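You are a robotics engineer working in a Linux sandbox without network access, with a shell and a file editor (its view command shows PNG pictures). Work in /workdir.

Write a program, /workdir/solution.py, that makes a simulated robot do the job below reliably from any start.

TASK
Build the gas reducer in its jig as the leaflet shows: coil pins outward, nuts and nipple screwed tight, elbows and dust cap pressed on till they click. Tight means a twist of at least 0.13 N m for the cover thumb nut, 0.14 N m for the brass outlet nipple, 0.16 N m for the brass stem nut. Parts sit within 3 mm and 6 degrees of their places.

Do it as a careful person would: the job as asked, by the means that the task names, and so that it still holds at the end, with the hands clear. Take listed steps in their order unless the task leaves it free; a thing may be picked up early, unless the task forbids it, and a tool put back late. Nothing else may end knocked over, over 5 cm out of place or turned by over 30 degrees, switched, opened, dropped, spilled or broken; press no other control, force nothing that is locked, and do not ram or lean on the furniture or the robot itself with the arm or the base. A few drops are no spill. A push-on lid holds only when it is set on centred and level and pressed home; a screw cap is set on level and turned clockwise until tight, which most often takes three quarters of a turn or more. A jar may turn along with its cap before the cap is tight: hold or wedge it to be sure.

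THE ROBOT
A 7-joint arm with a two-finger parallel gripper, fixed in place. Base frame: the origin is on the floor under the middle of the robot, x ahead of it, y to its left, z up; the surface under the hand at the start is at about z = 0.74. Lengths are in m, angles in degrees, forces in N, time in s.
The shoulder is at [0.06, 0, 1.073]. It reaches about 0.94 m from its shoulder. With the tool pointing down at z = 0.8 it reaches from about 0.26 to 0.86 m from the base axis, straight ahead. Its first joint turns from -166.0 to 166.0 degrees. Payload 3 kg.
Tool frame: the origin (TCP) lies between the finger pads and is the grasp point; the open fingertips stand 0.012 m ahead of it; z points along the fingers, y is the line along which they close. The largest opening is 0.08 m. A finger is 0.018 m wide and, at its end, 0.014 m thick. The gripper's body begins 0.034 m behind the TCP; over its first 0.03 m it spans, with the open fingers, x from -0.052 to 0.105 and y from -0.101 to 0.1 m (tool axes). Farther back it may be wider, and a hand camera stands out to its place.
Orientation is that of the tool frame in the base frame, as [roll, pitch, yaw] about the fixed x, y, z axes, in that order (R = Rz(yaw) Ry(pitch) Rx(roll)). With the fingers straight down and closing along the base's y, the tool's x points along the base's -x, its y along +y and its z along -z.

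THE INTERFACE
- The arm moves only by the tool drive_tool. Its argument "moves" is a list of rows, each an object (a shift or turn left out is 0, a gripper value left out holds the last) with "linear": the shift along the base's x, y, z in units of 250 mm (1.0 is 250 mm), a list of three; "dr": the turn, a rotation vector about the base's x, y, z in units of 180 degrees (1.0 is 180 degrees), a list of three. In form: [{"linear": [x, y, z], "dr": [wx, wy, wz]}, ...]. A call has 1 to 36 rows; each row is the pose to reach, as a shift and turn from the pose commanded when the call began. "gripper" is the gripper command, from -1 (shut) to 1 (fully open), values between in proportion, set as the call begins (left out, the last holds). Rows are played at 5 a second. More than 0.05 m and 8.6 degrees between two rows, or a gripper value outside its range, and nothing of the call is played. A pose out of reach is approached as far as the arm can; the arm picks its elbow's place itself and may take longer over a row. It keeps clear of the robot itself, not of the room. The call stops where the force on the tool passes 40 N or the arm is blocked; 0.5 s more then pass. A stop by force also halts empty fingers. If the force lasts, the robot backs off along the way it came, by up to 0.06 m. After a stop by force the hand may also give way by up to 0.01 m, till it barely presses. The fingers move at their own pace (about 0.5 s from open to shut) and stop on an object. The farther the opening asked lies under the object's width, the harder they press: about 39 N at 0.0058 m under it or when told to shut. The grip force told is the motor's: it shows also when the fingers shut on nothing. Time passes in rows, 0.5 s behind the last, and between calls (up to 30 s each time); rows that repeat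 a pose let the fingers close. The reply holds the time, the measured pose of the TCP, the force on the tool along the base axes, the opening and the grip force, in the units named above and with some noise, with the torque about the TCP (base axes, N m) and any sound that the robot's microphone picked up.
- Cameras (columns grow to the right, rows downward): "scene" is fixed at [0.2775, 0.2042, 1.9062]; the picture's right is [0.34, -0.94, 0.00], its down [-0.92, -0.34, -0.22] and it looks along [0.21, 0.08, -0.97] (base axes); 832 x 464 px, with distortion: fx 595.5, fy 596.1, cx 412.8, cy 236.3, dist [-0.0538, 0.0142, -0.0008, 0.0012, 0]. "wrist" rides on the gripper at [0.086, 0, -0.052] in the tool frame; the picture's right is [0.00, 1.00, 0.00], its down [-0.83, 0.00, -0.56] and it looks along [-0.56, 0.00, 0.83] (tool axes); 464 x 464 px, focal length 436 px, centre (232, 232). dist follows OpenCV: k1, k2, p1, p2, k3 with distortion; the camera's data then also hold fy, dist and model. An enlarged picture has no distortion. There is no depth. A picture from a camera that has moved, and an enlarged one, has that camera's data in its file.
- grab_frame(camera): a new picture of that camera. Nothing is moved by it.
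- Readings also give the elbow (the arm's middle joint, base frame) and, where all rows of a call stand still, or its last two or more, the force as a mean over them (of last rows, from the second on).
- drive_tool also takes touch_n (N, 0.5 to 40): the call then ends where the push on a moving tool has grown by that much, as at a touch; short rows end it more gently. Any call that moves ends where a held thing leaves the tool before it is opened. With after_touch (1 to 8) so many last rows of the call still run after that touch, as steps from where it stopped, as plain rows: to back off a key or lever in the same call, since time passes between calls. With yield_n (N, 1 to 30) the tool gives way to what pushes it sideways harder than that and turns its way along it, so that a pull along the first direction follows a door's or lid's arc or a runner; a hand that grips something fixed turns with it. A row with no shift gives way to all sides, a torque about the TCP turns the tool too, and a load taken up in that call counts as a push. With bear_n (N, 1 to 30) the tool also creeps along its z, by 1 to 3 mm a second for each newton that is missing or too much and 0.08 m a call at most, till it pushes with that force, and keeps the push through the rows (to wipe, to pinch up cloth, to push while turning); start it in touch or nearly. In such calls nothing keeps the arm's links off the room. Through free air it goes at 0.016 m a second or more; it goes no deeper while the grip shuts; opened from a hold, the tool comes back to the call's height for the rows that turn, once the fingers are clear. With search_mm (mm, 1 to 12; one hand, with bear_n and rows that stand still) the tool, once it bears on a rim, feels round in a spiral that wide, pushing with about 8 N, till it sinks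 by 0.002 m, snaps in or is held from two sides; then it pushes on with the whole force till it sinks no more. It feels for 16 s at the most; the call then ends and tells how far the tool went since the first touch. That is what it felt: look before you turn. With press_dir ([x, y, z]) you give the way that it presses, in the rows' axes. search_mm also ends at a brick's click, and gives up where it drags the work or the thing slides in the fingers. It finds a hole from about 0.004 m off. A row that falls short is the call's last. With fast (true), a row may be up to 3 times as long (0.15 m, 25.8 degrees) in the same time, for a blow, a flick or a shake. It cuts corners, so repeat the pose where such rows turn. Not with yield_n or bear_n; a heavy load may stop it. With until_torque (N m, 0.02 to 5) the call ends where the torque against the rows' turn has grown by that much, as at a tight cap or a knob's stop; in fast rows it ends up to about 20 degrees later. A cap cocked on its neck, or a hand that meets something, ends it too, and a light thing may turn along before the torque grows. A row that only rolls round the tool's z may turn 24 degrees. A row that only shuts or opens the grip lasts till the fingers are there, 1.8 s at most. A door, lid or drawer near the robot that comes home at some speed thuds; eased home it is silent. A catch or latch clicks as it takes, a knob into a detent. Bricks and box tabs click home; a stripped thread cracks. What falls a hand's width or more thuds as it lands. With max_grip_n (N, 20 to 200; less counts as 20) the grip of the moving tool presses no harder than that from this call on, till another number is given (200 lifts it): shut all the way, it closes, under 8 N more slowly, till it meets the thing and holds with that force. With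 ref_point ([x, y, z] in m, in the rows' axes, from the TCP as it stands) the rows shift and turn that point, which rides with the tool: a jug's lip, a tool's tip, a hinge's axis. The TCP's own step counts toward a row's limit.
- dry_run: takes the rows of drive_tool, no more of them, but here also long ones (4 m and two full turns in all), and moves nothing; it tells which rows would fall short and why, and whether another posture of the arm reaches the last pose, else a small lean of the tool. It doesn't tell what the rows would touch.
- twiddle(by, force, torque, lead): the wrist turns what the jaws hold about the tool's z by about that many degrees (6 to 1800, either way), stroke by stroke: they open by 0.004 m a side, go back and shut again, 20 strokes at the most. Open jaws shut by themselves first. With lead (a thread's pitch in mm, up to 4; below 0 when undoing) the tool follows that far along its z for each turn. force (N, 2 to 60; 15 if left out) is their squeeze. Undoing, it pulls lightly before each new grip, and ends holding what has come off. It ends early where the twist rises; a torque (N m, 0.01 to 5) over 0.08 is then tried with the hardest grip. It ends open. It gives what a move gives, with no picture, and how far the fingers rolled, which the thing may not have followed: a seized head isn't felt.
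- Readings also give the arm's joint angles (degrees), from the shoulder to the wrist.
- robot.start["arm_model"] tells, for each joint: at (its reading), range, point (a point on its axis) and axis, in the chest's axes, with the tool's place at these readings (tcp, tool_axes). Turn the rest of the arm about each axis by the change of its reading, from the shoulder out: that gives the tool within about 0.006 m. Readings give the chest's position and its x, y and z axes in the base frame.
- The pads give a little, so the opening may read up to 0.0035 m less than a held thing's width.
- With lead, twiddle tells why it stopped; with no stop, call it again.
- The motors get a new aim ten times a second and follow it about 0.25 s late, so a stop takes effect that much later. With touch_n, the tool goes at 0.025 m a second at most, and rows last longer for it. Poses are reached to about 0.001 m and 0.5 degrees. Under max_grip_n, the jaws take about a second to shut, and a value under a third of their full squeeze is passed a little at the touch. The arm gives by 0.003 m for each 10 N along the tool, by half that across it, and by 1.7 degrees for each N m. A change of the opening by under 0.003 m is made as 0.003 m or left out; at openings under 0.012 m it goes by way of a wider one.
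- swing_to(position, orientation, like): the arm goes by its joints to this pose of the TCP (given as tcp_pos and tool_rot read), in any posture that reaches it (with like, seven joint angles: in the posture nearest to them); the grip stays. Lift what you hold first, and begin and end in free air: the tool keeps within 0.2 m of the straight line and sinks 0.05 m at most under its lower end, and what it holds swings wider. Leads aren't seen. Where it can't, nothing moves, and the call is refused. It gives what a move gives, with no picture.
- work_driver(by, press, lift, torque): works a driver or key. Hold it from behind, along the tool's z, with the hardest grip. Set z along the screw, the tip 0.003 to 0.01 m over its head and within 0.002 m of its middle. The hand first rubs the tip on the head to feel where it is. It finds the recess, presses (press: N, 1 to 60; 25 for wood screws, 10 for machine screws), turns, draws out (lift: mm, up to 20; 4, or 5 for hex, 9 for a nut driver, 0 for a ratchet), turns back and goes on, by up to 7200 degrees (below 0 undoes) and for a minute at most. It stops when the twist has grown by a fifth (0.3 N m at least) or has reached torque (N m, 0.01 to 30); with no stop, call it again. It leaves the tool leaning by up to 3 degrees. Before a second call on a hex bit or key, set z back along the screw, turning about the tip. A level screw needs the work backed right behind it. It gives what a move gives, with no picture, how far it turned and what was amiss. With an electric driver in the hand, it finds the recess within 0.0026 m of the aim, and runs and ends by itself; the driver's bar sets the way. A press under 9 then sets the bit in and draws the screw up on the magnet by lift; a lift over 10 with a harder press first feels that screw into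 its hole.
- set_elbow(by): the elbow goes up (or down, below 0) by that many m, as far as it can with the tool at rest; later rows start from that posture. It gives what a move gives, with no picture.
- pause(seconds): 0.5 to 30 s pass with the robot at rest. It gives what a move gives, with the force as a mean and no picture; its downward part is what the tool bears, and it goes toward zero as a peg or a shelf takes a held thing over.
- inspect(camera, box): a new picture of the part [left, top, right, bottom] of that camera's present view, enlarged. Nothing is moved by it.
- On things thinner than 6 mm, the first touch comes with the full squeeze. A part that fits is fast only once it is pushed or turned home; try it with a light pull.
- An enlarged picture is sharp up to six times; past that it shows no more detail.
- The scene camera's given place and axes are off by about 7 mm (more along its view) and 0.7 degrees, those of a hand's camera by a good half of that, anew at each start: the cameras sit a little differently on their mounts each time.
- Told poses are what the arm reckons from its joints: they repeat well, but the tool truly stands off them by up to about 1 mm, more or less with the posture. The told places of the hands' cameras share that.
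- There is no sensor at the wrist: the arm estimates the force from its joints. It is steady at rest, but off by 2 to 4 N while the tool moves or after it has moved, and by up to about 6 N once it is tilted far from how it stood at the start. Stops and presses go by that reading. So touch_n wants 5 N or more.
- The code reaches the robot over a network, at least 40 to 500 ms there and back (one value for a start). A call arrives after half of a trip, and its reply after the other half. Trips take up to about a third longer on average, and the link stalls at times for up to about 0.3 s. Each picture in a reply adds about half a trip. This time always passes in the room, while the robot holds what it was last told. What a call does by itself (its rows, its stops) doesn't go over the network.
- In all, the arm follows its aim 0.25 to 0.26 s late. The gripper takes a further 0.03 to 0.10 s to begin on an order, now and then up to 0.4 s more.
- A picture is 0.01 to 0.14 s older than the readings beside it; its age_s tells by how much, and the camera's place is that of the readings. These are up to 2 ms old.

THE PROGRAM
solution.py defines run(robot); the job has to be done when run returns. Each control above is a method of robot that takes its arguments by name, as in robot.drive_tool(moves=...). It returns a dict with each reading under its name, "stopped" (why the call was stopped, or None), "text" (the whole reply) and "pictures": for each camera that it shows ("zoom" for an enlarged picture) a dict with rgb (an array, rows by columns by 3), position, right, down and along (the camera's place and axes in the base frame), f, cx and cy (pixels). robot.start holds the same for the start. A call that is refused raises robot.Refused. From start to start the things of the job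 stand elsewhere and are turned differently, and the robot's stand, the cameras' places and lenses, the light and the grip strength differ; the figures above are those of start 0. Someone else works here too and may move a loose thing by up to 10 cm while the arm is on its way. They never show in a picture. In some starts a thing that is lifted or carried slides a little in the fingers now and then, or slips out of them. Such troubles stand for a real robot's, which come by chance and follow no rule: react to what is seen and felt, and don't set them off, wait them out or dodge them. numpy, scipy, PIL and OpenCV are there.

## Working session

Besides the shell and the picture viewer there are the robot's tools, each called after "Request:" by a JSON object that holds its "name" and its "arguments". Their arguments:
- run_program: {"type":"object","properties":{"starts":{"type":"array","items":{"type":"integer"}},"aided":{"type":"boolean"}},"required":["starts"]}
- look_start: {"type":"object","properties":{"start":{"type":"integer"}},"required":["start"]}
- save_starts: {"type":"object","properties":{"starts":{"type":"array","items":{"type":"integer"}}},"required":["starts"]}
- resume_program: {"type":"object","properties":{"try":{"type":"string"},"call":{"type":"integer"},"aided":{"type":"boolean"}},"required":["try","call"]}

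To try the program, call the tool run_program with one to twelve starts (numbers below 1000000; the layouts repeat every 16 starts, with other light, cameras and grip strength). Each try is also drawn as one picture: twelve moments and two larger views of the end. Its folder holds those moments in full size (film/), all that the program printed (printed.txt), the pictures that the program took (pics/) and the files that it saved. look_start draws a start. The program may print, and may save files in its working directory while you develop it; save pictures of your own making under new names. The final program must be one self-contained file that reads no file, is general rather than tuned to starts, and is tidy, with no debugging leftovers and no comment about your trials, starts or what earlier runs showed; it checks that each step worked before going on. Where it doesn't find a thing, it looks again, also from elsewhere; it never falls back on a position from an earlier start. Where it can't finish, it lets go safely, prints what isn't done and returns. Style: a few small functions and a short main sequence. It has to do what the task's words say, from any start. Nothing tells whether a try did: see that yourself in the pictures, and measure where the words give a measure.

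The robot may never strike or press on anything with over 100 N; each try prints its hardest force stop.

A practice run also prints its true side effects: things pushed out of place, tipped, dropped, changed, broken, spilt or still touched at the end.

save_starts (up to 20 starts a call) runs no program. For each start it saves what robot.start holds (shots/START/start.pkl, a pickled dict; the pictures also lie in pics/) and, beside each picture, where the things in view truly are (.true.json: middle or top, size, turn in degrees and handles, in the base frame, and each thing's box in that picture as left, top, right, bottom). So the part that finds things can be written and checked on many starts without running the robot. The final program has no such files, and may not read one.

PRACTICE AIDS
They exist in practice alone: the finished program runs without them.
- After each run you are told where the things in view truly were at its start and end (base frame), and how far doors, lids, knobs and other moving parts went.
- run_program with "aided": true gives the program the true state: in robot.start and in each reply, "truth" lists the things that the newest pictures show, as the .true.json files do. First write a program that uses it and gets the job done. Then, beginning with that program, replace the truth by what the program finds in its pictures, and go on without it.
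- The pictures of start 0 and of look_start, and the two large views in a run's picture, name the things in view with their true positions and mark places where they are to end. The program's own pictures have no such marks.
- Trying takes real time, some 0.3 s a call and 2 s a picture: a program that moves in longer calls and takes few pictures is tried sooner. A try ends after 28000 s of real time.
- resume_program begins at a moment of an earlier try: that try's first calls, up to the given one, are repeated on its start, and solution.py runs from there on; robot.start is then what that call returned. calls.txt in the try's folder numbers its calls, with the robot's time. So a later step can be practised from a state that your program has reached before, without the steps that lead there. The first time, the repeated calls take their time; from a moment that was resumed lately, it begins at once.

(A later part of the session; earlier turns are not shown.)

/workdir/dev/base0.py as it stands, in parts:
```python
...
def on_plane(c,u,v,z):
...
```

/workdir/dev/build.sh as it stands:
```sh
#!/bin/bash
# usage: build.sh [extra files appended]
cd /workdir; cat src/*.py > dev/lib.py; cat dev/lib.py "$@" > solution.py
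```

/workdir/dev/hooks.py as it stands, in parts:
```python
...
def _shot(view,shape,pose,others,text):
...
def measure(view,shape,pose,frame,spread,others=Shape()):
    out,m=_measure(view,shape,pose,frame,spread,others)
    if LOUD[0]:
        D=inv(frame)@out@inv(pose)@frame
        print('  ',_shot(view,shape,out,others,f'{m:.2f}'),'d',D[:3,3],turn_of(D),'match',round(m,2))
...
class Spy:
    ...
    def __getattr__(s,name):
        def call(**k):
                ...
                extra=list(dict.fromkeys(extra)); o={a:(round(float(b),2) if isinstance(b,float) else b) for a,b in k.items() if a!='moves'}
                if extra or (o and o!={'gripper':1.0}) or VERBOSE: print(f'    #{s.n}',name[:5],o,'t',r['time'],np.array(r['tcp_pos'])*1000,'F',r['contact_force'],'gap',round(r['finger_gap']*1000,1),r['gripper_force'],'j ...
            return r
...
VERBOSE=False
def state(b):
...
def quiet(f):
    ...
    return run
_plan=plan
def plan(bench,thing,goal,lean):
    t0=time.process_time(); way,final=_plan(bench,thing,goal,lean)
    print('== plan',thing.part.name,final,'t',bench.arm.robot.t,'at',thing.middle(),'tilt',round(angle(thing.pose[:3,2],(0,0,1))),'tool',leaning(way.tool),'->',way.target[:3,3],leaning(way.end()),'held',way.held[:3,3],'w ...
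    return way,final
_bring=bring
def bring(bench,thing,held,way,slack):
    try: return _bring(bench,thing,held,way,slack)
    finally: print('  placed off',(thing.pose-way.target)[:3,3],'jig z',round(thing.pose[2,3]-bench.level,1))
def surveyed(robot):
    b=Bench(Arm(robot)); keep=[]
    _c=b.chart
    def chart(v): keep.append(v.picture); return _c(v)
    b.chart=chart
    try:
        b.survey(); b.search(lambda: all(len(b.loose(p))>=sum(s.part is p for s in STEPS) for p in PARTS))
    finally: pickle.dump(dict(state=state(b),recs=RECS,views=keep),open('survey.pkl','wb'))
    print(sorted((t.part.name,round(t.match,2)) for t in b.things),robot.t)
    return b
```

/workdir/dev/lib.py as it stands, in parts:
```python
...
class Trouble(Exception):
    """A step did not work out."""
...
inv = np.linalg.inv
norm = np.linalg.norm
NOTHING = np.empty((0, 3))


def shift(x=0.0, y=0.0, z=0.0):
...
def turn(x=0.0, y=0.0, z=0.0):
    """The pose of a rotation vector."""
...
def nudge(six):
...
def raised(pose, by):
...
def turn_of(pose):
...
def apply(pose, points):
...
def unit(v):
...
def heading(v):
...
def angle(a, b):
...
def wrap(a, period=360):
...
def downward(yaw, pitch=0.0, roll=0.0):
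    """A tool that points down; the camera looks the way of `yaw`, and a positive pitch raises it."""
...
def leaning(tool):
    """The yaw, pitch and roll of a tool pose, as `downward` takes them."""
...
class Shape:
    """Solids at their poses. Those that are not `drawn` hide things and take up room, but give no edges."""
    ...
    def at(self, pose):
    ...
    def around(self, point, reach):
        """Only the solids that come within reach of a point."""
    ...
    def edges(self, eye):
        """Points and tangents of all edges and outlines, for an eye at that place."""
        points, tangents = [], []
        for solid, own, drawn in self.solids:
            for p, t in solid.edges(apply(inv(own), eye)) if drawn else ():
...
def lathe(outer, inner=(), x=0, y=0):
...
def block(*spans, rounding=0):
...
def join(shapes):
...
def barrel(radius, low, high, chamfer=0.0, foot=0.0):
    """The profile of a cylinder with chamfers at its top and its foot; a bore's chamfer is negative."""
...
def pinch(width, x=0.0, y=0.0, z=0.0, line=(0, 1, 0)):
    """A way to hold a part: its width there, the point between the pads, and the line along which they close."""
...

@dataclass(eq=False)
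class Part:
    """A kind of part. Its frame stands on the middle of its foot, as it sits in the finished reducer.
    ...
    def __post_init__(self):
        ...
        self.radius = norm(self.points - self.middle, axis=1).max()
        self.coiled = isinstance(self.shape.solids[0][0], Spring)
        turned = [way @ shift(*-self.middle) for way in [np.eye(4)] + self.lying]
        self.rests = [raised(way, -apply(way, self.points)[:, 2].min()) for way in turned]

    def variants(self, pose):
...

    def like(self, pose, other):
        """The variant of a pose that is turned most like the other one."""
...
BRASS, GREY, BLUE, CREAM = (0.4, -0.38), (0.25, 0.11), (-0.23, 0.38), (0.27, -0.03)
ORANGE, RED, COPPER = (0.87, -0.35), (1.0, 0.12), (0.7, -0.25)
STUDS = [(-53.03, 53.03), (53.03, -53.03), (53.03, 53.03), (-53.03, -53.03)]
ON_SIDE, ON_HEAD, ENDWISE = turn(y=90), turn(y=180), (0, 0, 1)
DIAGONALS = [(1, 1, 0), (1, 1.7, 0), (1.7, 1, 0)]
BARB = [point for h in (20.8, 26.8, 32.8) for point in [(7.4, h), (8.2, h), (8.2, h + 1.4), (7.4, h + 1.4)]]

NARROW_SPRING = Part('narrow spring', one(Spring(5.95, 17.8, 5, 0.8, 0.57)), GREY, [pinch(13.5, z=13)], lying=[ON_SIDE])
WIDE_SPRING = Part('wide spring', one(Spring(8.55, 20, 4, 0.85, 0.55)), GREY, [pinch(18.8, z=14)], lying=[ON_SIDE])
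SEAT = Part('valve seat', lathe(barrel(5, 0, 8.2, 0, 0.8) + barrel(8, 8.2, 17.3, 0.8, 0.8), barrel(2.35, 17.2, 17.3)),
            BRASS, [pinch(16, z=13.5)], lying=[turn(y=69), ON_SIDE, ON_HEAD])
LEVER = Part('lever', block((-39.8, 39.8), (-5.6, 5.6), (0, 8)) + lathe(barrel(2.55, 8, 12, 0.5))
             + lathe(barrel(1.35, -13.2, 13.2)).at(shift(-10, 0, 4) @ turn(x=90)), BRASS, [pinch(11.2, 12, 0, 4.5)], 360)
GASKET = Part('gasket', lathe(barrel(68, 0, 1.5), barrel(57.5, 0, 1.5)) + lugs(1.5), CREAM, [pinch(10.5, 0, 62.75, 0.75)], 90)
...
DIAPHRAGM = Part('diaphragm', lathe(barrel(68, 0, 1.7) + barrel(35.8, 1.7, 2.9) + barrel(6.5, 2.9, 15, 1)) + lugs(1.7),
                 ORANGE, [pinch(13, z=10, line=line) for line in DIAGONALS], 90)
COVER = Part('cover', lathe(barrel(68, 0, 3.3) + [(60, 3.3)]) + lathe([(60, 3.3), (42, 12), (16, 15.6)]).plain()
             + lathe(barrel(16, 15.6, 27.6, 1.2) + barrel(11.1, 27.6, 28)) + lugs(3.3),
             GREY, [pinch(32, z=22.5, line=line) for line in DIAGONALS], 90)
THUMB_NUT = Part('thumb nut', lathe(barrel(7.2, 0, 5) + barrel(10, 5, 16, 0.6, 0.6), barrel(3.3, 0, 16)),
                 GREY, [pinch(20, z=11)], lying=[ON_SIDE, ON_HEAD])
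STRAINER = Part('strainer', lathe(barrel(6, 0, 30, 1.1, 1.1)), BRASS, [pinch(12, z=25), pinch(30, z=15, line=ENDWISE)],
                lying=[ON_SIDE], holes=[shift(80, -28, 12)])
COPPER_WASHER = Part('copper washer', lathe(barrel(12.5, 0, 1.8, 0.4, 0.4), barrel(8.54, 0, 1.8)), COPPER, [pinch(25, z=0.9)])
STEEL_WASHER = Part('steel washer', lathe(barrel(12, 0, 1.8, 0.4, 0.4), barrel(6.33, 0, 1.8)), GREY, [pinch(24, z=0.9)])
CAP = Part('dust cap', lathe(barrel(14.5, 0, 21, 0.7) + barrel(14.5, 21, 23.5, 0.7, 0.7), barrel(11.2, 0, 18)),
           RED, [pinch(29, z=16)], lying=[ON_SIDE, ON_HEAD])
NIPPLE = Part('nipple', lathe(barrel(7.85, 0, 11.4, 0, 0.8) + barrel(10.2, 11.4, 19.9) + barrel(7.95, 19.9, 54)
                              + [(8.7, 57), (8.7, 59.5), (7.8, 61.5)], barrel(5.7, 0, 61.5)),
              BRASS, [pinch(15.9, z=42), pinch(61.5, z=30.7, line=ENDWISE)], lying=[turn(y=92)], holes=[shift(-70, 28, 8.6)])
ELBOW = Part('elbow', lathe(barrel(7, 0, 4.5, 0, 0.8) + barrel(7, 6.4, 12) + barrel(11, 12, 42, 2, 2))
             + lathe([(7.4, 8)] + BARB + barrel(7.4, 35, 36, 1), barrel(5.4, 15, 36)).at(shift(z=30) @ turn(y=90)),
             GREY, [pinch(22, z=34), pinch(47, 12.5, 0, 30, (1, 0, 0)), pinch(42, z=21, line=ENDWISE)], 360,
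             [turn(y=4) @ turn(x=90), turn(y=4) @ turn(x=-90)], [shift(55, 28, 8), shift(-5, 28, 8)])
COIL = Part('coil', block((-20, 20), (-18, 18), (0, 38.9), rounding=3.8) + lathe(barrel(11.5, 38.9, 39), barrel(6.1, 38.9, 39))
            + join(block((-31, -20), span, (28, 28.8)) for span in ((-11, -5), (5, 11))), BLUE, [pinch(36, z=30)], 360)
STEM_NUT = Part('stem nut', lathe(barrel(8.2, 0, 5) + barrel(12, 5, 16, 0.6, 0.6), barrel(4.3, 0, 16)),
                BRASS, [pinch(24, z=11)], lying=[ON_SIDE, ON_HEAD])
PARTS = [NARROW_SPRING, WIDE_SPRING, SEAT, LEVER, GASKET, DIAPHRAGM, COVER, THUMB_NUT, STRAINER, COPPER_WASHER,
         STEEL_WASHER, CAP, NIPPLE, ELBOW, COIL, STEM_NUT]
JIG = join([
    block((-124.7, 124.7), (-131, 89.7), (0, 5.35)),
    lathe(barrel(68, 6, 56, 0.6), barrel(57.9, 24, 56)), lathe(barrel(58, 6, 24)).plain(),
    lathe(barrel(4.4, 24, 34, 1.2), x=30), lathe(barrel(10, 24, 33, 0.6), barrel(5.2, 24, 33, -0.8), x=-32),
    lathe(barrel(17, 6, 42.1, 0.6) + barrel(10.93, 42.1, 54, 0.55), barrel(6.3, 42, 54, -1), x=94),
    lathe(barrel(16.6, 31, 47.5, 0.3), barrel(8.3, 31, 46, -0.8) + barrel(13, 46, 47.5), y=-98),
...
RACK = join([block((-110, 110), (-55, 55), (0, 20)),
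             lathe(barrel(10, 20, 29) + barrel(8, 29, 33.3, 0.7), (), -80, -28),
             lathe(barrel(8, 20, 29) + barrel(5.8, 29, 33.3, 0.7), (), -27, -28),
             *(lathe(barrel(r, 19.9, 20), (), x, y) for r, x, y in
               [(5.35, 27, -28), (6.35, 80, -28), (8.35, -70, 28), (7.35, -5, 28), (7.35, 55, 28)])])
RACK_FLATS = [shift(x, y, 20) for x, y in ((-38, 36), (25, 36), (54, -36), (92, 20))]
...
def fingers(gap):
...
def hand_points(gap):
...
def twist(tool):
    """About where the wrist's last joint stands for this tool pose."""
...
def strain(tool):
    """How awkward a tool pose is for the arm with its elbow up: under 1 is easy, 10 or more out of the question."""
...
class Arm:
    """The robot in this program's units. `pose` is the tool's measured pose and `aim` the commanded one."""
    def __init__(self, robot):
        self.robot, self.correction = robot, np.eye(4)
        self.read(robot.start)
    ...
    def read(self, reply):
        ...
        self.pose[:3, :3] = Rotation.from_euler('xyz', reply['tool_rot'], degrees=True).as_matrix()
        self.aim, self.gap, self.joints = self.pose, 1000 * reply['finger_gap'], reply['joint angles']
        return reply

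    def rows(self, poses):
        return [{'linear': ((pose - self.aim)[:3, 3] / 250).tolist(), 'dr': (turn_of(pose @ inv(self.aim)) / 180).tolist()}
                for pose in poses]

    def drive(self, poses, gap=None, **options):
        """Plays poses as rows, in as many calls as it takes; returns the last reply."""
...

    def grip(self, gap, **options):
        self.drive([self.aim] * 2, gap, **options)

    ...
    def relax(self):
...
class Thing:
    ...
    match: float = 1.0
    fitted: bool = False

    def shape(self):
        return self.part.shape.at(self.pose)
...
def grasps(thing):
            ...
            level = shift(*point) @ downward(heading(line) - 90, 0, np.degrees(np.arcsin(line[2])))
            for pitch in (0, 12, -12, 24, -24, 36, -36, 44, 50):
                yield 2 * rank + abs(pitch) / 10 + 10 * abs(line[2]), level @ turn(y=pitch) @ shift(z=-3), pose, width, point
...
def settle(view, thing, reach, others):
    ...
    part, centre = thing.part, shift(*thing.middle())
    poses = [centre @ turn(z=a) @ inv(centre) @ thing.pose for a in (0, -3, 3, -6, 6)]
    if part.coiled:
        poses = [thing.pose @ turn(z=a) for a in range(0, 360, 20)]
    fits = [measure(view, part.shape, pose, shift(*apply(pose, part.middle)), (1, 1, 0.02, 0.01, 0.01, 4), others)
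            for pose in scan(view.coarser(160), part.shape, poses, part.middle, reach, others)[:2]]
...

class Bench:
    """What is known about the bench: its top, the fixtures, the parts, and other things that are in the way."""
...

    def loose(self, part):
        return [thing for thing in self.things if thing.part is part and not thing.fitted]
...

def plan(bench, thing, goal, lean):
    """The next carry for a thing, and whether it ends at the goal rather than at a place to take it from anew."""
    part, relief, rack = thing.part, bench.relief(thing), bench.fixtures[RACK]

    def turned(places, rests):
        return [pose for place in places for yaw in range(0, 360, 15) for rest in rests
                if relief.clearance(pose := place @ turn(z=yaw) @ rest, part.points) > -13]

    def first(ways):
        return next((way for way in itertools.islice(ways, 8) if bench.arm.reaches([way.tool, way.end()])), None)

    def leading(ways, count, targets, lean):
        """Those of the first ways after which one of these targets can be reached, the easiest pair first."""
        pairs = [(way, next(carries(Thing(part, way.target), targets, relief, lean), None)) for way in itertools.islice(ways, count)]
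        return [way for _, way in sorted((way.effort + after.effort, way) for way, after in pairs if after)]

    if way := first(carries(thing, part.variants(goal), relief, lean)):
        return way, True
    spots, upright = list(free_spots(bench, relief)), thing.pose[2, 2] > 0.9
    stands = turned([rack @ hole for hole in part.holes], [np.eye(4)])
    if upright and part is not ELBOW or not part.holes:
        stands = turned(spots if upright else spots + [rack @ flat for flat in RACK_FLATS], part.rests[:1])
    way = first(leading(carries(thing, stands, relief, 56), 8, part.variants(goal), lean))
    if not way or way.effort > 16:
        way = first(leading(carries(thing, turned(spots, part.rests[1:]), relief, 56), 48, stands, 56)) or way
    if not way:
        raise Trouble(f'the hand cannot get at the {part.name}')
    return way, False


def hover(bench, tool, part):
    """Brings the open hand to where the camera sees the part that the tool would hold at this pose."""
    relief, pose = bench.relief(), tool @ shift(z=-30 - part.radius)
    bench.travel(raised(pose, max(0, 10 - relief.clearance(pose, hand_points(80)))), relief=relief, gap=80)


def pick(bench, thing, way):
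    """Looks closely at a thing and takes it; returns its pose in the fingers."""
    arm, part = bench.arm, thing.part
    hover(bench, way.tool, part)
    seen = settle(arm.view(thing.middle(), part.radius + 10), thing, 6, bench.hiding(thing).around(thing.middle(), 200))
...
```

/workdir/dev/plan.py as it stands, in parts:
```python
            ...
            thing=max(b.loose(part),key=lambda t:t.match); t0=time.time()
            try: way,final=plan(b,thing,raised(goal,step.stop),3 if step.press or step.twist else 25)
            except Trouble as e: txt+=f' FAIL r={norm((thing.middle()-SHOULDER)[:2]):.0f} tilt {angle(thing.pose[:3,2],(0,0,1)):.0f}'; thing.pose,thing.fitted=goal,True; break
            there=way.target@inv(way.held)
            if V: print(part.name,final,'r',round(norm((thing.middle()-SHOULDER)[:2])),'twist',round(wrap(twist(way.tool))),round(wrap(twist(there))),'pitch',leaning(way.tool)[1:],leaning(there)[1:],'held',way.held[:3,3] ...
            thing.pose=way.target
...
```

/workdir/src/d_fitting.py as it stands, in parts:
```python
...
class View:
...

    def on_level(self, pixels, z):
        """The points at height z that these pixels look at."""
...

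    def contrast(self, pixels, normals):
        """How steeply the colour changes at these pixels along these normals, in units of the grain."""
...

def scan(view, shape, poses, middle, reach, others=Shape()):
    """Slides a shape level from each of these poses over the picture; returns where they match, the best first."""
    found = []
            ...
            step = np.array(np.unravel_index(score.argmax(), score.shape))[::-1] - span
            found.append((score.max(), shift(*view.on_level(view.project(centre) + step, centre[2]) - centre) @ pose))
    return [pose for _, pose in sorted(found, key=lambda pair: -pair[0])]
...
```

View /tmp/e.png

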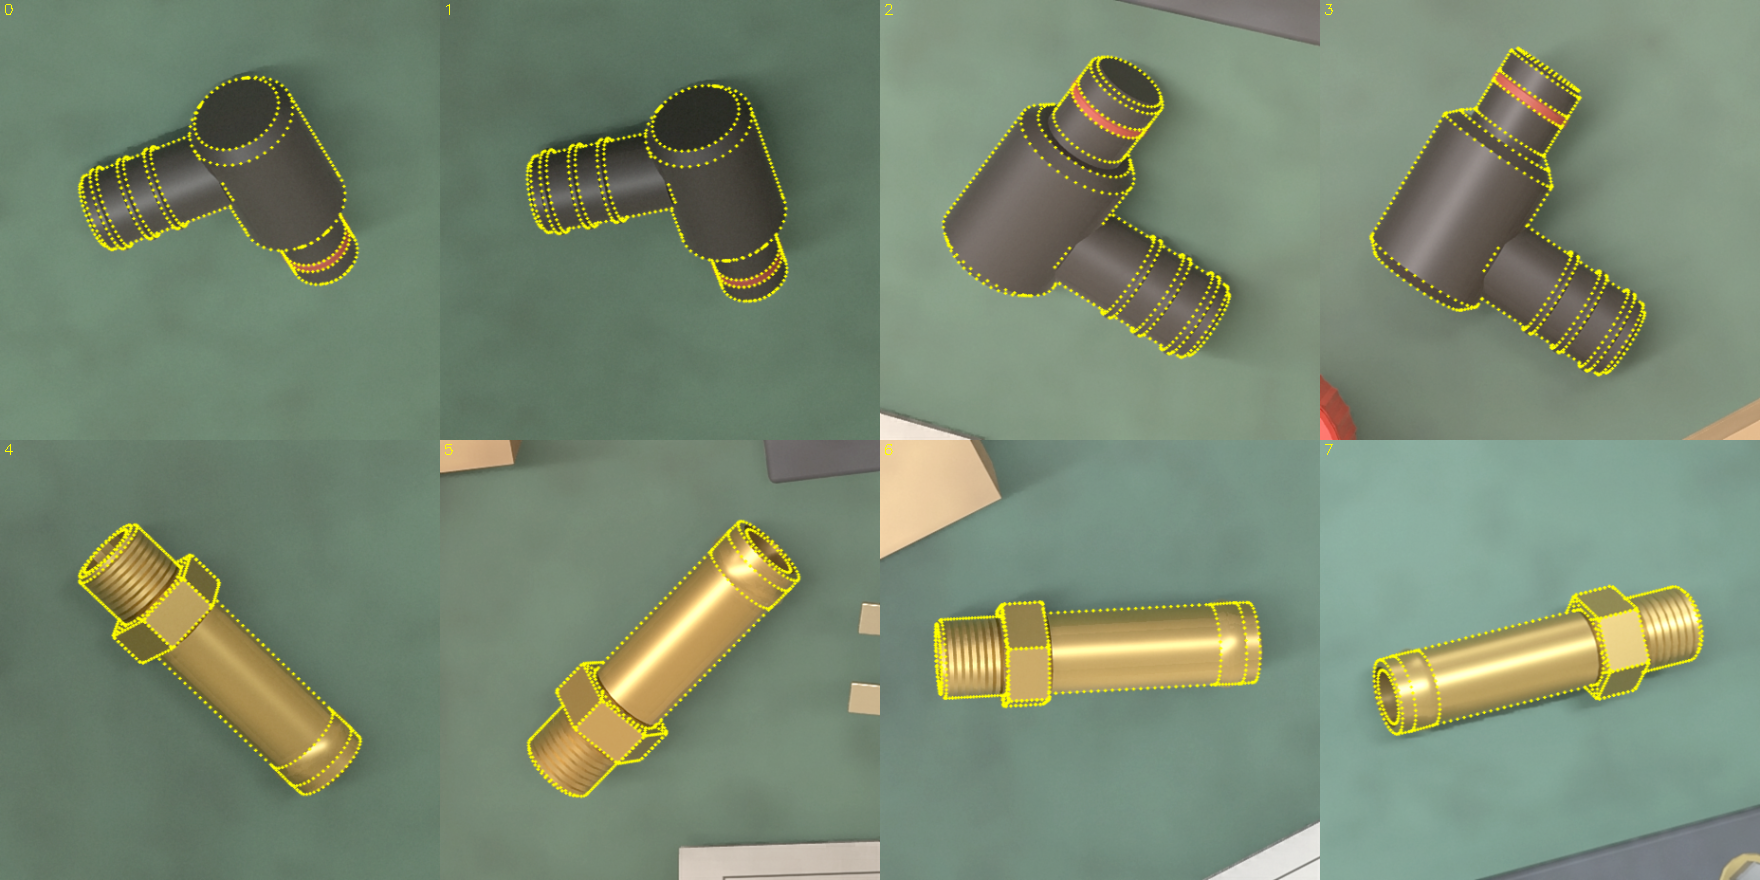

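```bash
cd /workdir && cat > dev/var3.py <<'E'
import sys,pickle; sys.path.insert(0,'dev')
from tools import *
np.set_printoptions(precision=2,suppress=True,linewidth=200)
def elbow(D):
    H=[D['h']+k*D['p'] for k in range(3)]
    return (lathe(barrel(D['rs'],0,D['o0'],0,D['cs'])+[(D['rs'],D['o1']),(D['rs'],D['z0'])]+barrel(D['rb'],D['z0'],D['z1'],D['c1'],D['c0']))
      +(lathe(barrel(D['rt'],8,D['L'],1),barrel(D['ri'],15,D['L']))+join(lathe(barrel(D['rr'],h,h+D['w'])) for h in H)).at(shift(z=D['zb'])@turn(y=90)))
def nipple(D):
    a=D['a']; l,h=D['l'],D['hh']
    return (lathe(barrel(D['rt'],0,l,0,D['c'])+[(D['rb'],h),(D['rb'],D['b0']),(D['rr'],D['b1']),(D['r2'],D['L'])],barrel(D['ri'],0,D['L']))
      +join(block((-a,a),(-a*.577,a*.577),(l,h)).at(turn(z=k)) for k in (0,60,120)))
for name,make,D in (('elbow',elbow,dict(rs=6.95,cs=.8,o0=4.5,o1=6.4,rb=10.95,z0=13.8,z1=42,c0=2,c1=2,rt=7.35,ri=5.4,L=36,rr=7.95,h=19.9,p=6,w=1.4,zb=31)),('nipple',nipple,dict(a=9.5,l=12.6,hh=20.5,rt=7.75,c=.8,rb=7.9,b0=54,b1=57.5,rr=8.7,r2=7.9,L=61.6,ri=5.7))):
  views=[];poses=[]; part=ELBOW if name=='elbow' else NIPPLE
  new=Part(name,make(D),part.colour,[],360,[turn(y=5.2)@turn(x=90)] if name=='elbow' else [turn(y=92)])
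  for run in ['016_start0','016_start3','016_start1','016_start5']:
    d=pickle.load(open(f'runs/{run}/survey.pkl','rb'))
    for r in d['recs']:
        if r['got'] and r['got'][0]==name:
            v=View(r['pic'],d['state']['corr']); P=r['got'][1]; mid=apply(P,part.middle)
            P=shift(*mid[:2],d['state']['level'])@turn(z=heading(P[:3,2])-heading(new.rests[1][:3,2]))@new.rests[1]
            t=settle(v,Thing(new,P),4,Shape()); views.append(v); poses.append(t.pose); print(round(t.match,2),end=' ')
  n=len(views); M=[shift(*apply(p,new.middle)) for p in poses]
  seen=lambda i,x: inv(views[i].pose)@M[i]@nudge(x[6*i:6*i+6])@inv(M[i])@poses[i]
  x,D=dimfit(views,make,D,seen,(1,1,.15,.5,.5,3)*n,(.6,.4,.3,.2,.15,.12),None,.4)
  print(np.array([np.degrees(np.arcsin((views[i].pose@seen(i,x))[2,:3])) for i in range(n)]).mean(0))
E
python dev/var3.py | grep -v "^ *[-0-9. ]*\]*$" | cut -c1-260
```

```text
0.41 0.41 0.47 0.44 0.41 0.4 0.37 0.41 match [0.56 0.58 0.7  0.68 0.66 0.53 0.55 0.63] x [ 0.17  0.15 -0.04  0.4   0.45  0.21  0.11  0.09 -0.01  0.37  0.27  0.09 -0.14 -0.17  0.16 -0.51 -0.27 -0.39 -0.06  0.03  0.12 -0.65 -0.13 -0.01  0.08 -0.23 -0.06 -0.65 -0
rs=6.87, cs=1.19, o0=5.05, o1=6.90, rb=10.83, z0=14.00, z1=42.02, c0=2.00, c1=1.99, rt=7.31, ri=6.02, L=36.27, rr=8.20, h=21.02, p=5.99, w=0.01, zb=31.02
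[-5.86 84.14  0.  ]
0.52 0.59 0.57 0.57 match [0.53 0.63 0.62 0.6 ] x [-0.01 -0.02 -0.07 -0.41  0.15  0.02 -0.04 -0.02  0.09  0.   -0.44 -0.11  0.01  0.   -0.05 -0.09 -0.02  0.02  0.02 -0.04  0.03  0.15  0.12 -0.03]
a=9.50, l=12.64, hh=20.47, rt=7.74, c=0.70, rb=7.89, b0=53.93, b1=56.40, rr=8.57, r2=7.47, L=61.96, ri=6.60
[-87.71   0.01  -2.29]
```

```bash
cd /workdir && cat > dev/sub.py <<'E'
def sub(path,old,new):
    path='/workdir/src/'+[f for f in __import__('os').listdir('/workdir/src') if f.startswith(path)][0]
    s=open(path).read(); assert s.count(old)==1,(path,old,s.count(old)); open(path,'w').write(s.replace(old,new))
def between(path,a,b,new):
    path='/workdir/src/'+[f for f in __import__('os').listdir('/workdir/src') if f.startswith(path)][0]
    s=open(path).read(); i=s.index(a); j=s.index(b,i) if b else len(s); open(path,'w').write(s[:i]+new+s[j:])
E
python - <<'E'
import sys; sys.path.insert(0,'dev')
from sub import *
# ---- parts
sub('c',"BARB = [point for h in (20.8, 26.8, 32.8) for point in [(7.4, h), (8.2, h), (8.2, h + 1.4), (7.4, h + 1.4)]]\n",
"BARB = lathe(barrel(7.3, 8, 36.2, 1), barrel(6, 15, 36.2)) + join(lathe(barrel(8.2, h, h + 0.05)) for h in (21, 27, 33))\nHEXAGON = join(block((-9.5, 9.5), (-5.48, 5.48), (12.6, 20.5)).at(turn(z=a)) for a in (0, 60, 120))\n")
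between('c',"CAP = Part(","COIL = Part(",'''CAP = Part('dust cap', lathe(barrel(14.5, 0, 21, 0.7), barrel(11.2, 0, 21)) + lathe(barrel(14.5, 21, 23.5, 0.7, 0.7)),
           RED, [pinch(29, z=16)], lying=[ON_SIDE, ON_HEAD])
NIPPLE = Part('nipple', HEXAGON + lathe(barrel(7.75, 0, 12.6, 0, 0.7) + barrel(7.9, 20.5, 54) + [(8.6, 56.4), (7.5, 62)], barrel(6.6, 0, 62)),
              BRASS, [pinch(15.8, z=42), pinch(62, z=31, line=ENDWISE)], 60, [turn(y=92.3)], [shift(-70, 28, 8)])
ELBOW = Part('elbow', lathe(barrel(6.9, 0, 5, 0, 1.2) + barrel(6.9, 6.9, 14) + barrel(10.85, 14, 42, 2, 2)) + BARB.at(shift(z=31) @ ON_SIDE),
             GREY, [pinch(21.7, z=34), pinch(47, 12.7, 0, 31, (1, 0, 0)), pinch(42, z=21, line=ENDWISE)], 360,
             [turn(y=5.8) @ turn(x=90), turn(y=5.8) @ turn(x=-90)], [shift(55, 28, 8), shift(-5, 28, 8)])
''')
sub('c',"BLUE, [pinch(36, z=30)], 360)","BLUE,\n            [pinch(36, z=30), pinch(40, z=34, line=(1, 0, 0))], 360)")
sub('c',"pinch(32, z=22.5, line=line)","pinch(32, z=27, line=line)")
sub('c',"GREY, [pinch(20, z=11)], lying","GREY, [pinch(20, z=19), pinch(20, z=11)], lying")
sub('c',"        self.coiled = isinstance(self.shape.solids[0][0], Spring)\n",
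"        coiled = isinstance(self.shape.solids[0][0], Spring)\n        self.spins = range(20, 360, 20) if coiled else {60: (15, 30, 45), 360: (180,)}.get(self.period, ())\n")
sub('c','''    def like(self''','''    def lookalikes(self, pose):
        """Turns about its own z that a coarse look does not tell from this pose."""
        return [pose @ turn(z=a) for a in self.spins]

    def like(self''')
sub('b',"        points, tangents = [], []\n","        points, tangents = [NOTHING], [NOTHING]\n")
# ---- fitting
between('d',"    def on_level(","    def contrast(",'''    def on_plane(self, pixels, point, normal):
        """The points that these pixels look at on the plane through a point."""
        flat = (np.asarray(pixels, float) - self.centre) / self.f
        rays = flat @ self.pose[:3, :2].T + self.pose[:3, 2]
        return self.pose[:3, 3] + rays * ((point - self.pose[:3, 3]) @ normal / (rays @ normal))[..., None]

    def on_level(self, pixels, z):
        return self.on_plane(pixels, z * UP, UP)

    def facing(self, point):
        """A frame at a point, with its z along the line of sight and its x along the picture's rows."""
        frame, sight = shift(*point), unit(point - self.pose[:3, 3])
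        across = unit(np.cross(self.pose[:3, 1], sight))
        frame[:3, :3] = np.stack([across, np.cross(sight, across), sight], 1)
        return frame

''')
sub('a',"NOTHING = np.empty((0, 3))\n","NOTHING = np.empty((0, 3))\nUP = np.array([0.0, 0.0, 1.0])\n")
sub('d','''def scan(view, shape, poses, middle, reach, others=Shape()):
    """Slides a shape level from each of these poses over the picture;''','''def scan(view, shape, poses, middle, reach, others=Shape(), normal=UP):
    """Slides a shape in a plane from each of these poses over the picture;''')
sub('d',"view.on_level(view.project(centre) + step, centre[2])","view.on_plane(view.project(centre) + step, centre, normal)")
# ---- seeing
between('g',"    poses = [centre @ turn(z=a) @ inv(centre)","    fits = [",'''    poses = [centre @ turn(z=a) @ inv(centre) @ thing.pose for a in (0, -3, 3, -6, 6)] + part.lookalikes(thing.pose)
''')
sub('g','''class Bench:''','''def refit(view, thing, others):
    """Fits a thing that should be at its pose to the picture; another pose near by has to match clearly better."""
    part, frame = thing.part, view.facing(thing.middle())
    poses = [frame @ shift(z=deeper) @ turn(x=tipped) @ inv(frame) @ thing.pose for deeper in (0, -4, 4, -8, 8) for tipped in (0, -8, 8)]
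    starts = scan(view.coarser(200), part.shape, poses + part.lookalikes(thing.pose), part.middle, 10, others, frame[:3, 2])
    fits = [measure(view, part.shape, thing.pose, frame, (1, 1, 0.05, 1, 1, 1), others)]
    fits += [measure(view, part.shape, pose, frame, (1, 1, 1, 3, 2, 2), others) for pose in starts[:2]]
    return Thing(part, *max(fits, key=lambda pair: pair[1] + 0.07 * (pair is fits[0])))


class Bench:''')
sub('g','''    def loose(self, part):''','''    def inspect(self, thing):
        """Where a thing in the fingers or in a fixture is, measured against the fixtures that show beside it."""
        middle, reach = thing.middle(), thing.part.radius + 12
        view, others = self.arm.view(middle, reach), self.hiding(thing).around(middle, 200)
        fixed = join(shape.at(pose) for shape, pose in self.fixtures.items()).around(middle, reach + 10)
        drift, match = measure(view, fixed, np.eye(4), view.facing(middle), (0.7, 0.7, 0.05, 0.01, 0.01, 0.01), others + thing.shape())
        return refit(View(view.picture, inv(view.told) @ inv(drift) @ view.pose) if match > 0.25 else view, thing, others)

    def check_rack(self):
        """Measures the rack anew, as it is light and may have been shifted."""
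        self.travel(overview(self.fixtures[RACK][:3, 3]), gap=80)
        self.fixtures[RACK] = self.locate(RACK, raised(self.fixtures[RACK], -self.level), [0], [self.arm.view()])

    def loose(self, part):''')
# ---- arm
sub('e','''        self.robot, self.correction = robot, np.eye(4)''','''        self.robot, self.correction, self.clicks = robot, np.eye(4), 0''')
sub('e','''reply['joint angles']
        return reply''','''reply['joint angles']
        self.holding = reply['gripper_force'] > 10 and self.gap > 3
        self.clicks += 'snap' in reply['text']
        if 'left the tool' in (reply.get('stopped') or ''):
            raise Trouble('the part slipped out of the fingers')
        return reply''')
sub('e','''    def grip(self, gap, **options):
        self.drive([self.aim] * 2, gap, **options)''','''    def grip(self, gap):
        if self.drive([self.aim] * 2, gap)['stopped']:
            self.drive([self.aim] * 2, gap)''')
# ---- work
between('h',"def plan(",None,'''def plan(bench, thing, goal, lean):
    """The next carry for a thing, or None, and whether it ends at the goal rather than at a place to take it from anew."""
    part, relief, rack = thing.part, bench.relief(thing), bench.fixtures[RACK]

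    def turned(places, rests):
        return [pose for place in places for yaw in range(0, 360, 15) for rest in rests
                if relief.clearance(pose := place @ turn(z=yaw) @ rest, part.points) > -13]

    def first(ways):
        return next((way for way in itertools.islice(ways, 8) if bench.arm.reaches([way.tool, way.end()])), None)

    def leading(ways, count, targets, lean):
        """Those of the first ways after which one of these targets can be reached, the easiest pair first."""
        pairs = [(way, next(carries(Thing(part, way.target), targets, relief, lean), None)) for way in itertools.islice(ways, count)]
        return [way for _, way in sorted((way.effort + after.effort, way) for way, after in pairs if after)]

    if way := first(carries(thing, part.variants(goal), relief, lean)):
        return way, True
    spots, upright = list(free_spots(bench, relief)), thing.pose[2, 2] > 0.9
    stands = turned([rack @ hole for hole in part.holes], [np.eye(4)])
    if upright and part is not ELBOW or not part.holes:
        stands = turned(spots if upright else spots + [rack @ flat for flat in RACK_FLATS], part.rests[:1])
    way = first(leading(carries(thing, stands, relief, 56), 8, part.variants(goal), lean))
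    if not way or way.effort > 16:
        way = first(leading(carries(thing, turned(spots, part.rests[1:]), relief, 56), 48, stands, 56)) or way
    return way, False


def rough_grasp(bench, thing):
    """A grasp across a thing's centre, however it lies: good enough to bring it to a better place."""
    points, relief, ways = thing.points(), bench.relief(), []
    for yaw, pitch in itertools.product(range(0, 360, 10), PITCHES):
        tool = shift(*points.mean(0)) @ downward(yaw, pitch) @ shift(z=-3)
        x, y, _ = apply(inv(tool), points).T
        width = 2 * abs(y[abs(x) < 11]).max() + 3
        if width < 74 and strain(tool) < 40 and on_pads(apply(inv(tool := lifted(tool, width, relief)), points.mean(0))):
            ways.append(Carry(strain(tool) + width / 10 + abs(pitch) / 20, tool, inv(tool) @ thing.pose, width, None))
    for way in sorted(ways)[:12]:
        if bench.arm.reaches([way.tool]):
            return way
    raise Trouble(f'the hand cannot get at the {thing.part.name}')


def hover(bench, tool, part):
    """Brings the open hand to where the camera sees the part that the tool would hold at this pose."""
    relief, pose = bench.relief(), tool @ shift(z=-30 - part.radius)
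    bench.travel(raised(pose, max(0, 10 - relief.clearance(pose, hand_points(80)))), relief=relief, gap=80)


def pick(bench, thing, way):
    """Looks closely at a thing and takes it, unless it lies otherwise than was planned for."""
    arm, part, before = bench.arm, thing.part, thing.pose
    hover(bench, way.tool, part)
    seen = settle(arm.view(thing.middle(), part.radius + 10), thing, 6, bench.hiding(thing).around(thing.middle(), 200))
    if seen.match < 0.25:
        raise Trouble(f'the {part.name} is not where it was')
    thing.pose = seen.pose
    moved = part.like(thing.pose, before) @ inv(before)
    if norm(turn_of(moved)) > 15:
        return False
    tool = moved @ way.tool
    arm.go(raised(tool, max(part.height, 20)), gap=opening(way.width), rest=0)
    if arm.feel(tool) > 2:
        raise Trouble(f'the fingers met something on the way to the {part.name}')
    thing.held = inv(arm.pose) @ thing.pose
    arm.grip(0)
    if not arm.holding or way.target is not None and not -5 < arm.gap - way.width < 2:
        raise Trouble(f'the fingers missed the {part.name}')
    return True


def lower(bench, thing, target, slack, centre):
    """Lines the held thing up over its target and lowers it; returns whether it came to within `slack` of that."""
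    arm, part = bench.arm, thing.part
    thing.pose = arm.pose @ thing.held
    seen = bench.inspect(thing)
    if seen.match < 0.22:
        raise Trouble(f'the {part.name} does not lie in the fingers as it should')
    thing.held = inv(arm.pose) @ seen.pose
    tool = part.like(target, seen.pose) @ inv(thing.held)
    arm.go(raised(tool, (arm.pose - tool)[2, 3] - 3))
    arm.feel(raised(tool, -1.5), stride=3)
    if centre or (arm.pose - tool)[2, 3] > slack:
        arm.drive([arm.aim] * 3, bear_n=8, search_mm=3, press_dir=[0, 0, -1])
    thing.pose = arm.pose @ thing.held
    return (arm.pose - tool)[2, 3] < slack


def bring(bench, thing, way, slack, centre=False):
    """Carries the held thing to its target."""
    relief, body = bench.relief(thing), np.vstack([thing.part.points * (k, k, 1) for k in (1, 0.6, 0.1)])
    above = 8 - relief.clearance(way.target, body)
    bench.travel(raised(way.end(), above), apply(thing.held, body), relief)
    for _ in range(3):
        if lower(bench, thing, way.target, slack, centre):
            return
        bench.arm.go(raised(bench.arm.aim, above - (thing.pose - way.target)[2, 3]))
    raise Trouble(f'the {thing.part.name} does not go in')


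def let_go(bench, thing):
    """Opens the fingers and lifts them clear of the thing."""
    arm, thing.held = bench.arm, None
    arm.grip(min(arm.gap + 9, 80) if arm.holding else max(arm.gap, 20))
    arm.go(raised(arm.aim, thing.part.height + 12), rest=0)


def seated(bench, thing, tool):
    """Looks from up to three sides whether a thing stands at its pose; if it is seen elsewhere, that is noted."""
    part, centre = thing.part, shift(*thing.middle())
    sides = sorted((centre @ downward(leaning(tool)[0] + a) for a in (60, -60, 120, -120, 180)), key=strain)
    for side in [tool] + sides[:2]:
        hover(bench, side, part)
        seen = bench.inspect(thing)
        off = inv(thing.pose) @ part.like(seen.pose, thing.pose)
        if seen.match > 0.25 and norm(apply(off, part.middle) - part.middle) < 2.5 and norm(turn_of(off)) < 5:
            return True
    if seen.match < 0.3:
        raise Trouble(f'the {part.name} did not stay where it was put')
    thing.pose = seen.pose
    return False


def set_aside(bench, thing):
    """Puts the held thing down on a free place, whichever way it lies in the fingers."""
    arm, relief, lean = bench.arm, bench.relief(thing), leaning(bench.arm.aim)[1:]
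    load, middle = apply(thing.held, thing.part.points), apply(thing.held, thing.part.middle)
    tools = [spot @ downward(yaw, *lean) @ shift(*-middle) for spot in free_spots(bench, relief) for yaw in range(0, 360, 15)]
    tools = [raised(tool, -relief.clearance(tool, np.vstack([load, hand_points(opening(arm.gap))]))) for tool in tools]
    tool = min(tools, key=lambda tool: strain(tool) + tool[2, 3] / 2)
    bench.travel(raised(tool, 25), load, relief)
    arm.feel(raised(tool, -1))


def start_over(bench, thing):
    """Frees the hand, forgets where the thing was and looks for it there."""
    arm, count, places = bench.arm, len(bench.loose(thing.part)), [thing.middle()]
    try:
        if arm.holding and thing.held is not None:
            set_aside(bench, thing)
    finally:
        if thing.held is not None:
            places.insert(0, apply(arm.pose @ thing.held, thing.part.middle))
        let_go(bench, thing)
        bench.things.remove(thing)
    bench.search(lambda: len(bench.loose(thing.part)) >= count, places)


def press_home(arm, step, clicks):
    """Presses till a click has been heard, or else till the part withstands a light pull."""
    for force in (step.press, step.press + 6):
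        arm.drive([arm.aim] * 12, bear_n=force)
        if arm.clicks > clicks:
            return
    if arm.feel(raised(arm.pose, 14), stride=2) < 4:
        raise Trouble(f'the {step.part.name} does not click home')


def screw_tight(arm, step):
    for _ in range(5):
        reply = arm.read(arm.robot.twiddle(by=1800, force=15, torque=step.twist, lead=step.pitch))
        if 'torque asked for' in (reply['stopped'] or ''):
            return
    raise Trouble(f'the {step.part.name} does not get tight')


def advance(bench, thing, step, rough):
    """Carries a thing once, into its place or to where it can be taken better; returns whether it is fitted."""
    arm, part, goal = bench.arm, thing.part, bench.fixtures[JIG] @ step.place
    if part.holes and thing.pose[2, 2] < 0.9:
        bench.check_rack()
    way, final = (None, False) if rough else plan(bench, thing, raised(goal, step.stop), 3 if step.press or step.twist else 25)
    way, clicks = way or rough_grasp(bench, thing), arm.clicks
    if not pick(bench, thing, way):
        return False
    if way.target is None:
        start_over(bench, thing)
        return False
    bring(bench, thing, way, step.slack - step.stop if final else 3, final and step.twist)
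    tool = arm.aim
    if final and step.press:
        press_home(arm, step, clicks)
    if final and step.twist:
        screw_tight(arm, step)
    let_go(bench, thing)
    thing.pose = part.like(goal if final else way.target, thing.pose)
    thing.fitted = final and seated(bench, thing, tool)
    arm.relax()
    return thing.fitted


def fit_part(bench, step):
    """Finds the step's part and works on it till it is seen in its place."""
    troubles = 0
    for _ in range(14):
        if not bench.search(lambda: bench.loose(step.part)):
            raise Trouble(f'no {step.part.name} is to be found')
        thing = max(bench.loose(step.part), key=lambda thing: (thing.pose[2, 3] > bench.level + 25, thing.pose[2, 2] > 0.9, thing.match))
        try:
            if advance(bench, thing, step, troubles % 4 == 3):
                return
            troubles += troubles % 4 == 3
        except Trouble as trouble:
            print(f'Trying again, since {trouble}.')
            troubles += 1
            start_over(bench, thing)
    raise Trouble(f'the {step.part.name} cannot be fitted')


STEPS = [Step(NARROW_SPRING, shift(30, 0, 24)), Step(SEAT, shift(-32, 0, 24.8)), Step(LEVER, shift(z=42)),
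         Step(GASKET, shift(z=56), 4.5, 12), Step(DIAPHRAGM, shift(z=57.5)), Step(WIDE_SPRING, shift(z=60.4)),
         Step(COVER, shift(z=59.2), slack=3.5), *(Step(THUMB_NUT, shift(x, y, 62.5), 4, 9, twist=0.2) for x, y in STUDS),
         Step(STRAINER, shift(94, 0, 32), 3, 12), Step(COPPER_WASHER, shift(0, -98, 46), 3, 6),
         Step(CAP, shift(94, 0, 42.2), slack=4, press=25), Step(NIPPLE, shift(0, -98, 35.2), 4, 11, twist=0.21, pitch=1.5),
         *(Step(ELBOW, shift(x, -98, 32) @ turn(z=-90), 2, 8, press=25) for x in (-46, 46)),
         Step(COIL, shift(-102, 0, 46)), Step(STEEL_WASHER, shift(-102, 0, 85), 3, 6),
         Step(STEM_NUT, shift(-102, 0, 86.8), 4, 9, twist=0.24)]


def run(robot):
    bench, steps = Bench(Arm(robot)), list(STEPS)
    try:
        bench.survey()
        while steps:
            fit_part(bench, steps[0])
            steps.pop(0)
        print('The gas reducer is built.')
    except (Trouble, robot.Refused) as trouble:
        print(f'Stopped, since {trouble}. Not fitted: {", ".join(step.part.name for step in steps)}.')
    bench.arm.go(raised(bench.arm.aim, 80), gap=80)
''')
sub('f',"    fitted: bool = False\n","    fitted: bool = False\n    held: np.ndarray = None\n")
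sub('f',"for pitch in (0, 12, -12, 24, -24, 36, -36, 44, 50):","for pitch in PITCHES:")
sub('f','''@dataclass(eq=False)
class Thing:''','''PITCHES = (0, 12, -12, 24, -24, 30, 36, -36, 44, 50)


@dataclass(eq=False)
class Thing:''')
E
python - <<'E'
import re
s=open('/workdir/dev/hooks.py').read()
i=s.index('_plan=plan'); 
s=s[:i]+'''_plan=plan
def plan(bench,thing,goal,lean):
    t0=time.process_time(); way,final=_plan(bench,thing,goal,lean)
    print('== plan',thing.part.name,final,'t',bench.arm.robot.t,'#',bench.arm.robot.n,'at',thing.middle().round(),'tilt',round(angle(thing.pose[:3,2],(0,0,1))),*(('tool',leaning(way.tool).round(),'->',way.target[:3,3].round(),leaning(way.end()).round(),'w',way.width,'e %.1f cpu %.1f'%(way.effort,time.process_time()-t0)) if way else ('NO WAY',)))
    pickle.dump(dict(state=state(bench)),open(f'state{bench.arm.robot.n}.pkl','wb')) if SAVE else 0
    return way,final
SAVE=True
_rough=rough_grasp
def rough_grasp(bench,thing):
    way=_rough(bench,thing); print('== rough',leaning(way.tool).round(),'w %.0f e %.1f'%(way.width,way.effort)); return way
_lower=lower
def lower(bench,thing,target,*a):
    ok=_lower(bench,thing,target,*a); print('  lowered',ok,'off',(thing.pose-target)[:3,3].round(1),'z',round(thing.pose[2,3]-bench.level,1)); return ok
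_inspect=Bench.inspect; LAST=[]
def _ins(self,thing):
    LOUD[0]=False; LAST.clear(); seen=_inspect(self,thing); LOUD[0]=True
    v=LAST[-1][0]; A=self.arm.pose; L=thing.part.like(seen.pose,thing.pose)
    m=_shot(v,thing.part.shape,seen.pose,self.hiding(thing).around(thing.middle(),200),f'{seen.match:.2f}')
    print('  ',m,'hand' if thing.held is not None else 'check','d',((seen.middle()-thing.middle())@A[:3,:3]).round(1),(turn_of(L@inv(thing.pose))@A[:3,:3]).round(1),'drift',(LAST[0][1]@A[:3,:3]).round(1),'matches',np.array([x[2] for x in LAST]))
    return seen
Bench.inspect=_ins
_settle=settle
def settle(view,thing,reach,others):
    loud=LOUD[0]; LOUD[0]=False; seen=_settle(view,thing,reach,others); LOUD[0]=loud
    if loud: print('  ',_shot(view,thing.part.shape,seen.pose,others,f'{seen.match:.2f}'),'look d',(seen.middle()-thing.middle()).round(1),'match %.2f'%seen.match)
    return seen
_survey=Bench.survey
def _sv(b):
    keep=[]; _c=b.chart
    def chart(v): keep.append(v.picture); return _c(v)
    b.chart=chart
    try: _survey(b)
    finally: pickle.dump(dict(state=state(b),recs=RECS,views=keep),open('survey.pkl','wb')); b.chart=_c
    print('survey',b.arm.robot.t,'missing',[p.name for p in PARTS if len(b.loose(p))<sum(s.part is p for s in STEPS)],'extra',[(p.name,[round(t.match,2) for t in b.loose(p)]) for p in PARTS if len(b.loose(p))>sum(s.part is p for s in STEPS)],'weak',[(t.part.name,round(t.match,2)) for t in b.things if t.match<.35])
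Bench.survey=_sv
run=quiet(run)
'''
s=s.replace("    if LOUD[0]:\n","    LAST.append((view,(out@inv(pose)@frame-frame)[:3,3],round(m,2))); del LAST[:-9]\n    if LOUD[0]:\n")
s=s.replace("if extra or (o and o!={'gripper':1.0}) or VERBOSE:","extra=[e for e in extra if not e.startswith('stops so far')]\n                if extra or (o and (list(o)!=['gripper'] or o['gripper']==-1)) or VERBOSE:")
open('/workdir/dev/hooks.py','w').write(s)
s=open('/workdir/dev/plan.py').read()
s=s.replace("""            try: way,final=plan(b,thing,raised(goal,step.stop),3 if step.press or step.twist else 25)
            except Trouble as e: txt+=""","""            way,final=plan(b,thing,raised(goal,step.stop),3 if step.press or step.twist else 25)
            if not way:
                try: r=rough_grasp(b,thing); txt+=f' rough{leaning(r.tool)[:2]} tw{wrap(twist(r.tool)):.0f} w{r.width:.0f} e{r.effort:.0f}'; thing.pose,thing.fitted=goal,True; break
                except Trouble: txt+=""")
open('/workdir/dev/plan.py','w').write(s)
E
bash dev/build.sh dev/hooks.py; python dev/plan.py runs/016_start0 runs/016_start1 runs/016_start3 runs/016_start5
```

```text
runs/016_start0 13 s: strainer s11/12 e5 s-36/53 e11; nipple s0/0 e0 s49/-42 e10; elbow rough[-120.   44.] tw145 w56 e29; elbow rough[-170.   36.] tw-170 w60 e11; stem nut s-35/-36 e10
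runs/016_start1 8 s: dust cap MISSING; nipple s0/0 e3 s49/-42 e10; elbow rough[ 10. -24.] tw-2 w56 e9; elbow s0/0 e4 s49/-40 e14
runs/016_start3 8 s: nipple s0/0 e4 s49/-42 e10; elbow s11/11 e6 s-35/54 e14; elbow MISSING
runs/016_start5 7 s: valve seat g-11; thumb nut MISSING; nipple MISSING; elbow s0/0 e5 s-35/54 e14; elbow s0/0 e5 s-35/54 e14
```

```bash
cd /workdir && python - <<'E'
import sys; sys.path.insert(0,'dev')
from sub import *
between('h',"def fit_part(","STEPS = [",'''def fit_part(bench, step):
    """Finds the step's part and works on it till it is seen in its place."""
    part, thing, troubles = step.part, None, 0
    for _ in range(14):
        if thing not in bench.things:
            if not (things := bench.search(lambda: bench.loose(part))):
                raise Trouble(f'no {part.name} is to be found')
            thing = sorted(things, key=lambda thing: -thing.match)[troubles // 2 % len(things)]
        try:
            if advance(bench, thing, step, troubles == 3):
                return
            troubles += troubles == 3
        except Trouble as trouble:
            print(f'Trying again, since {trouble}.')
            troubles += 1
            start_over(bench, thing)
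    raise Trouble(f'the {part.name} cannot be fitted')


''')
E
bash dev/build.sh dev/hooks.py; python -c "import solution"
```

```text
(no output)
```

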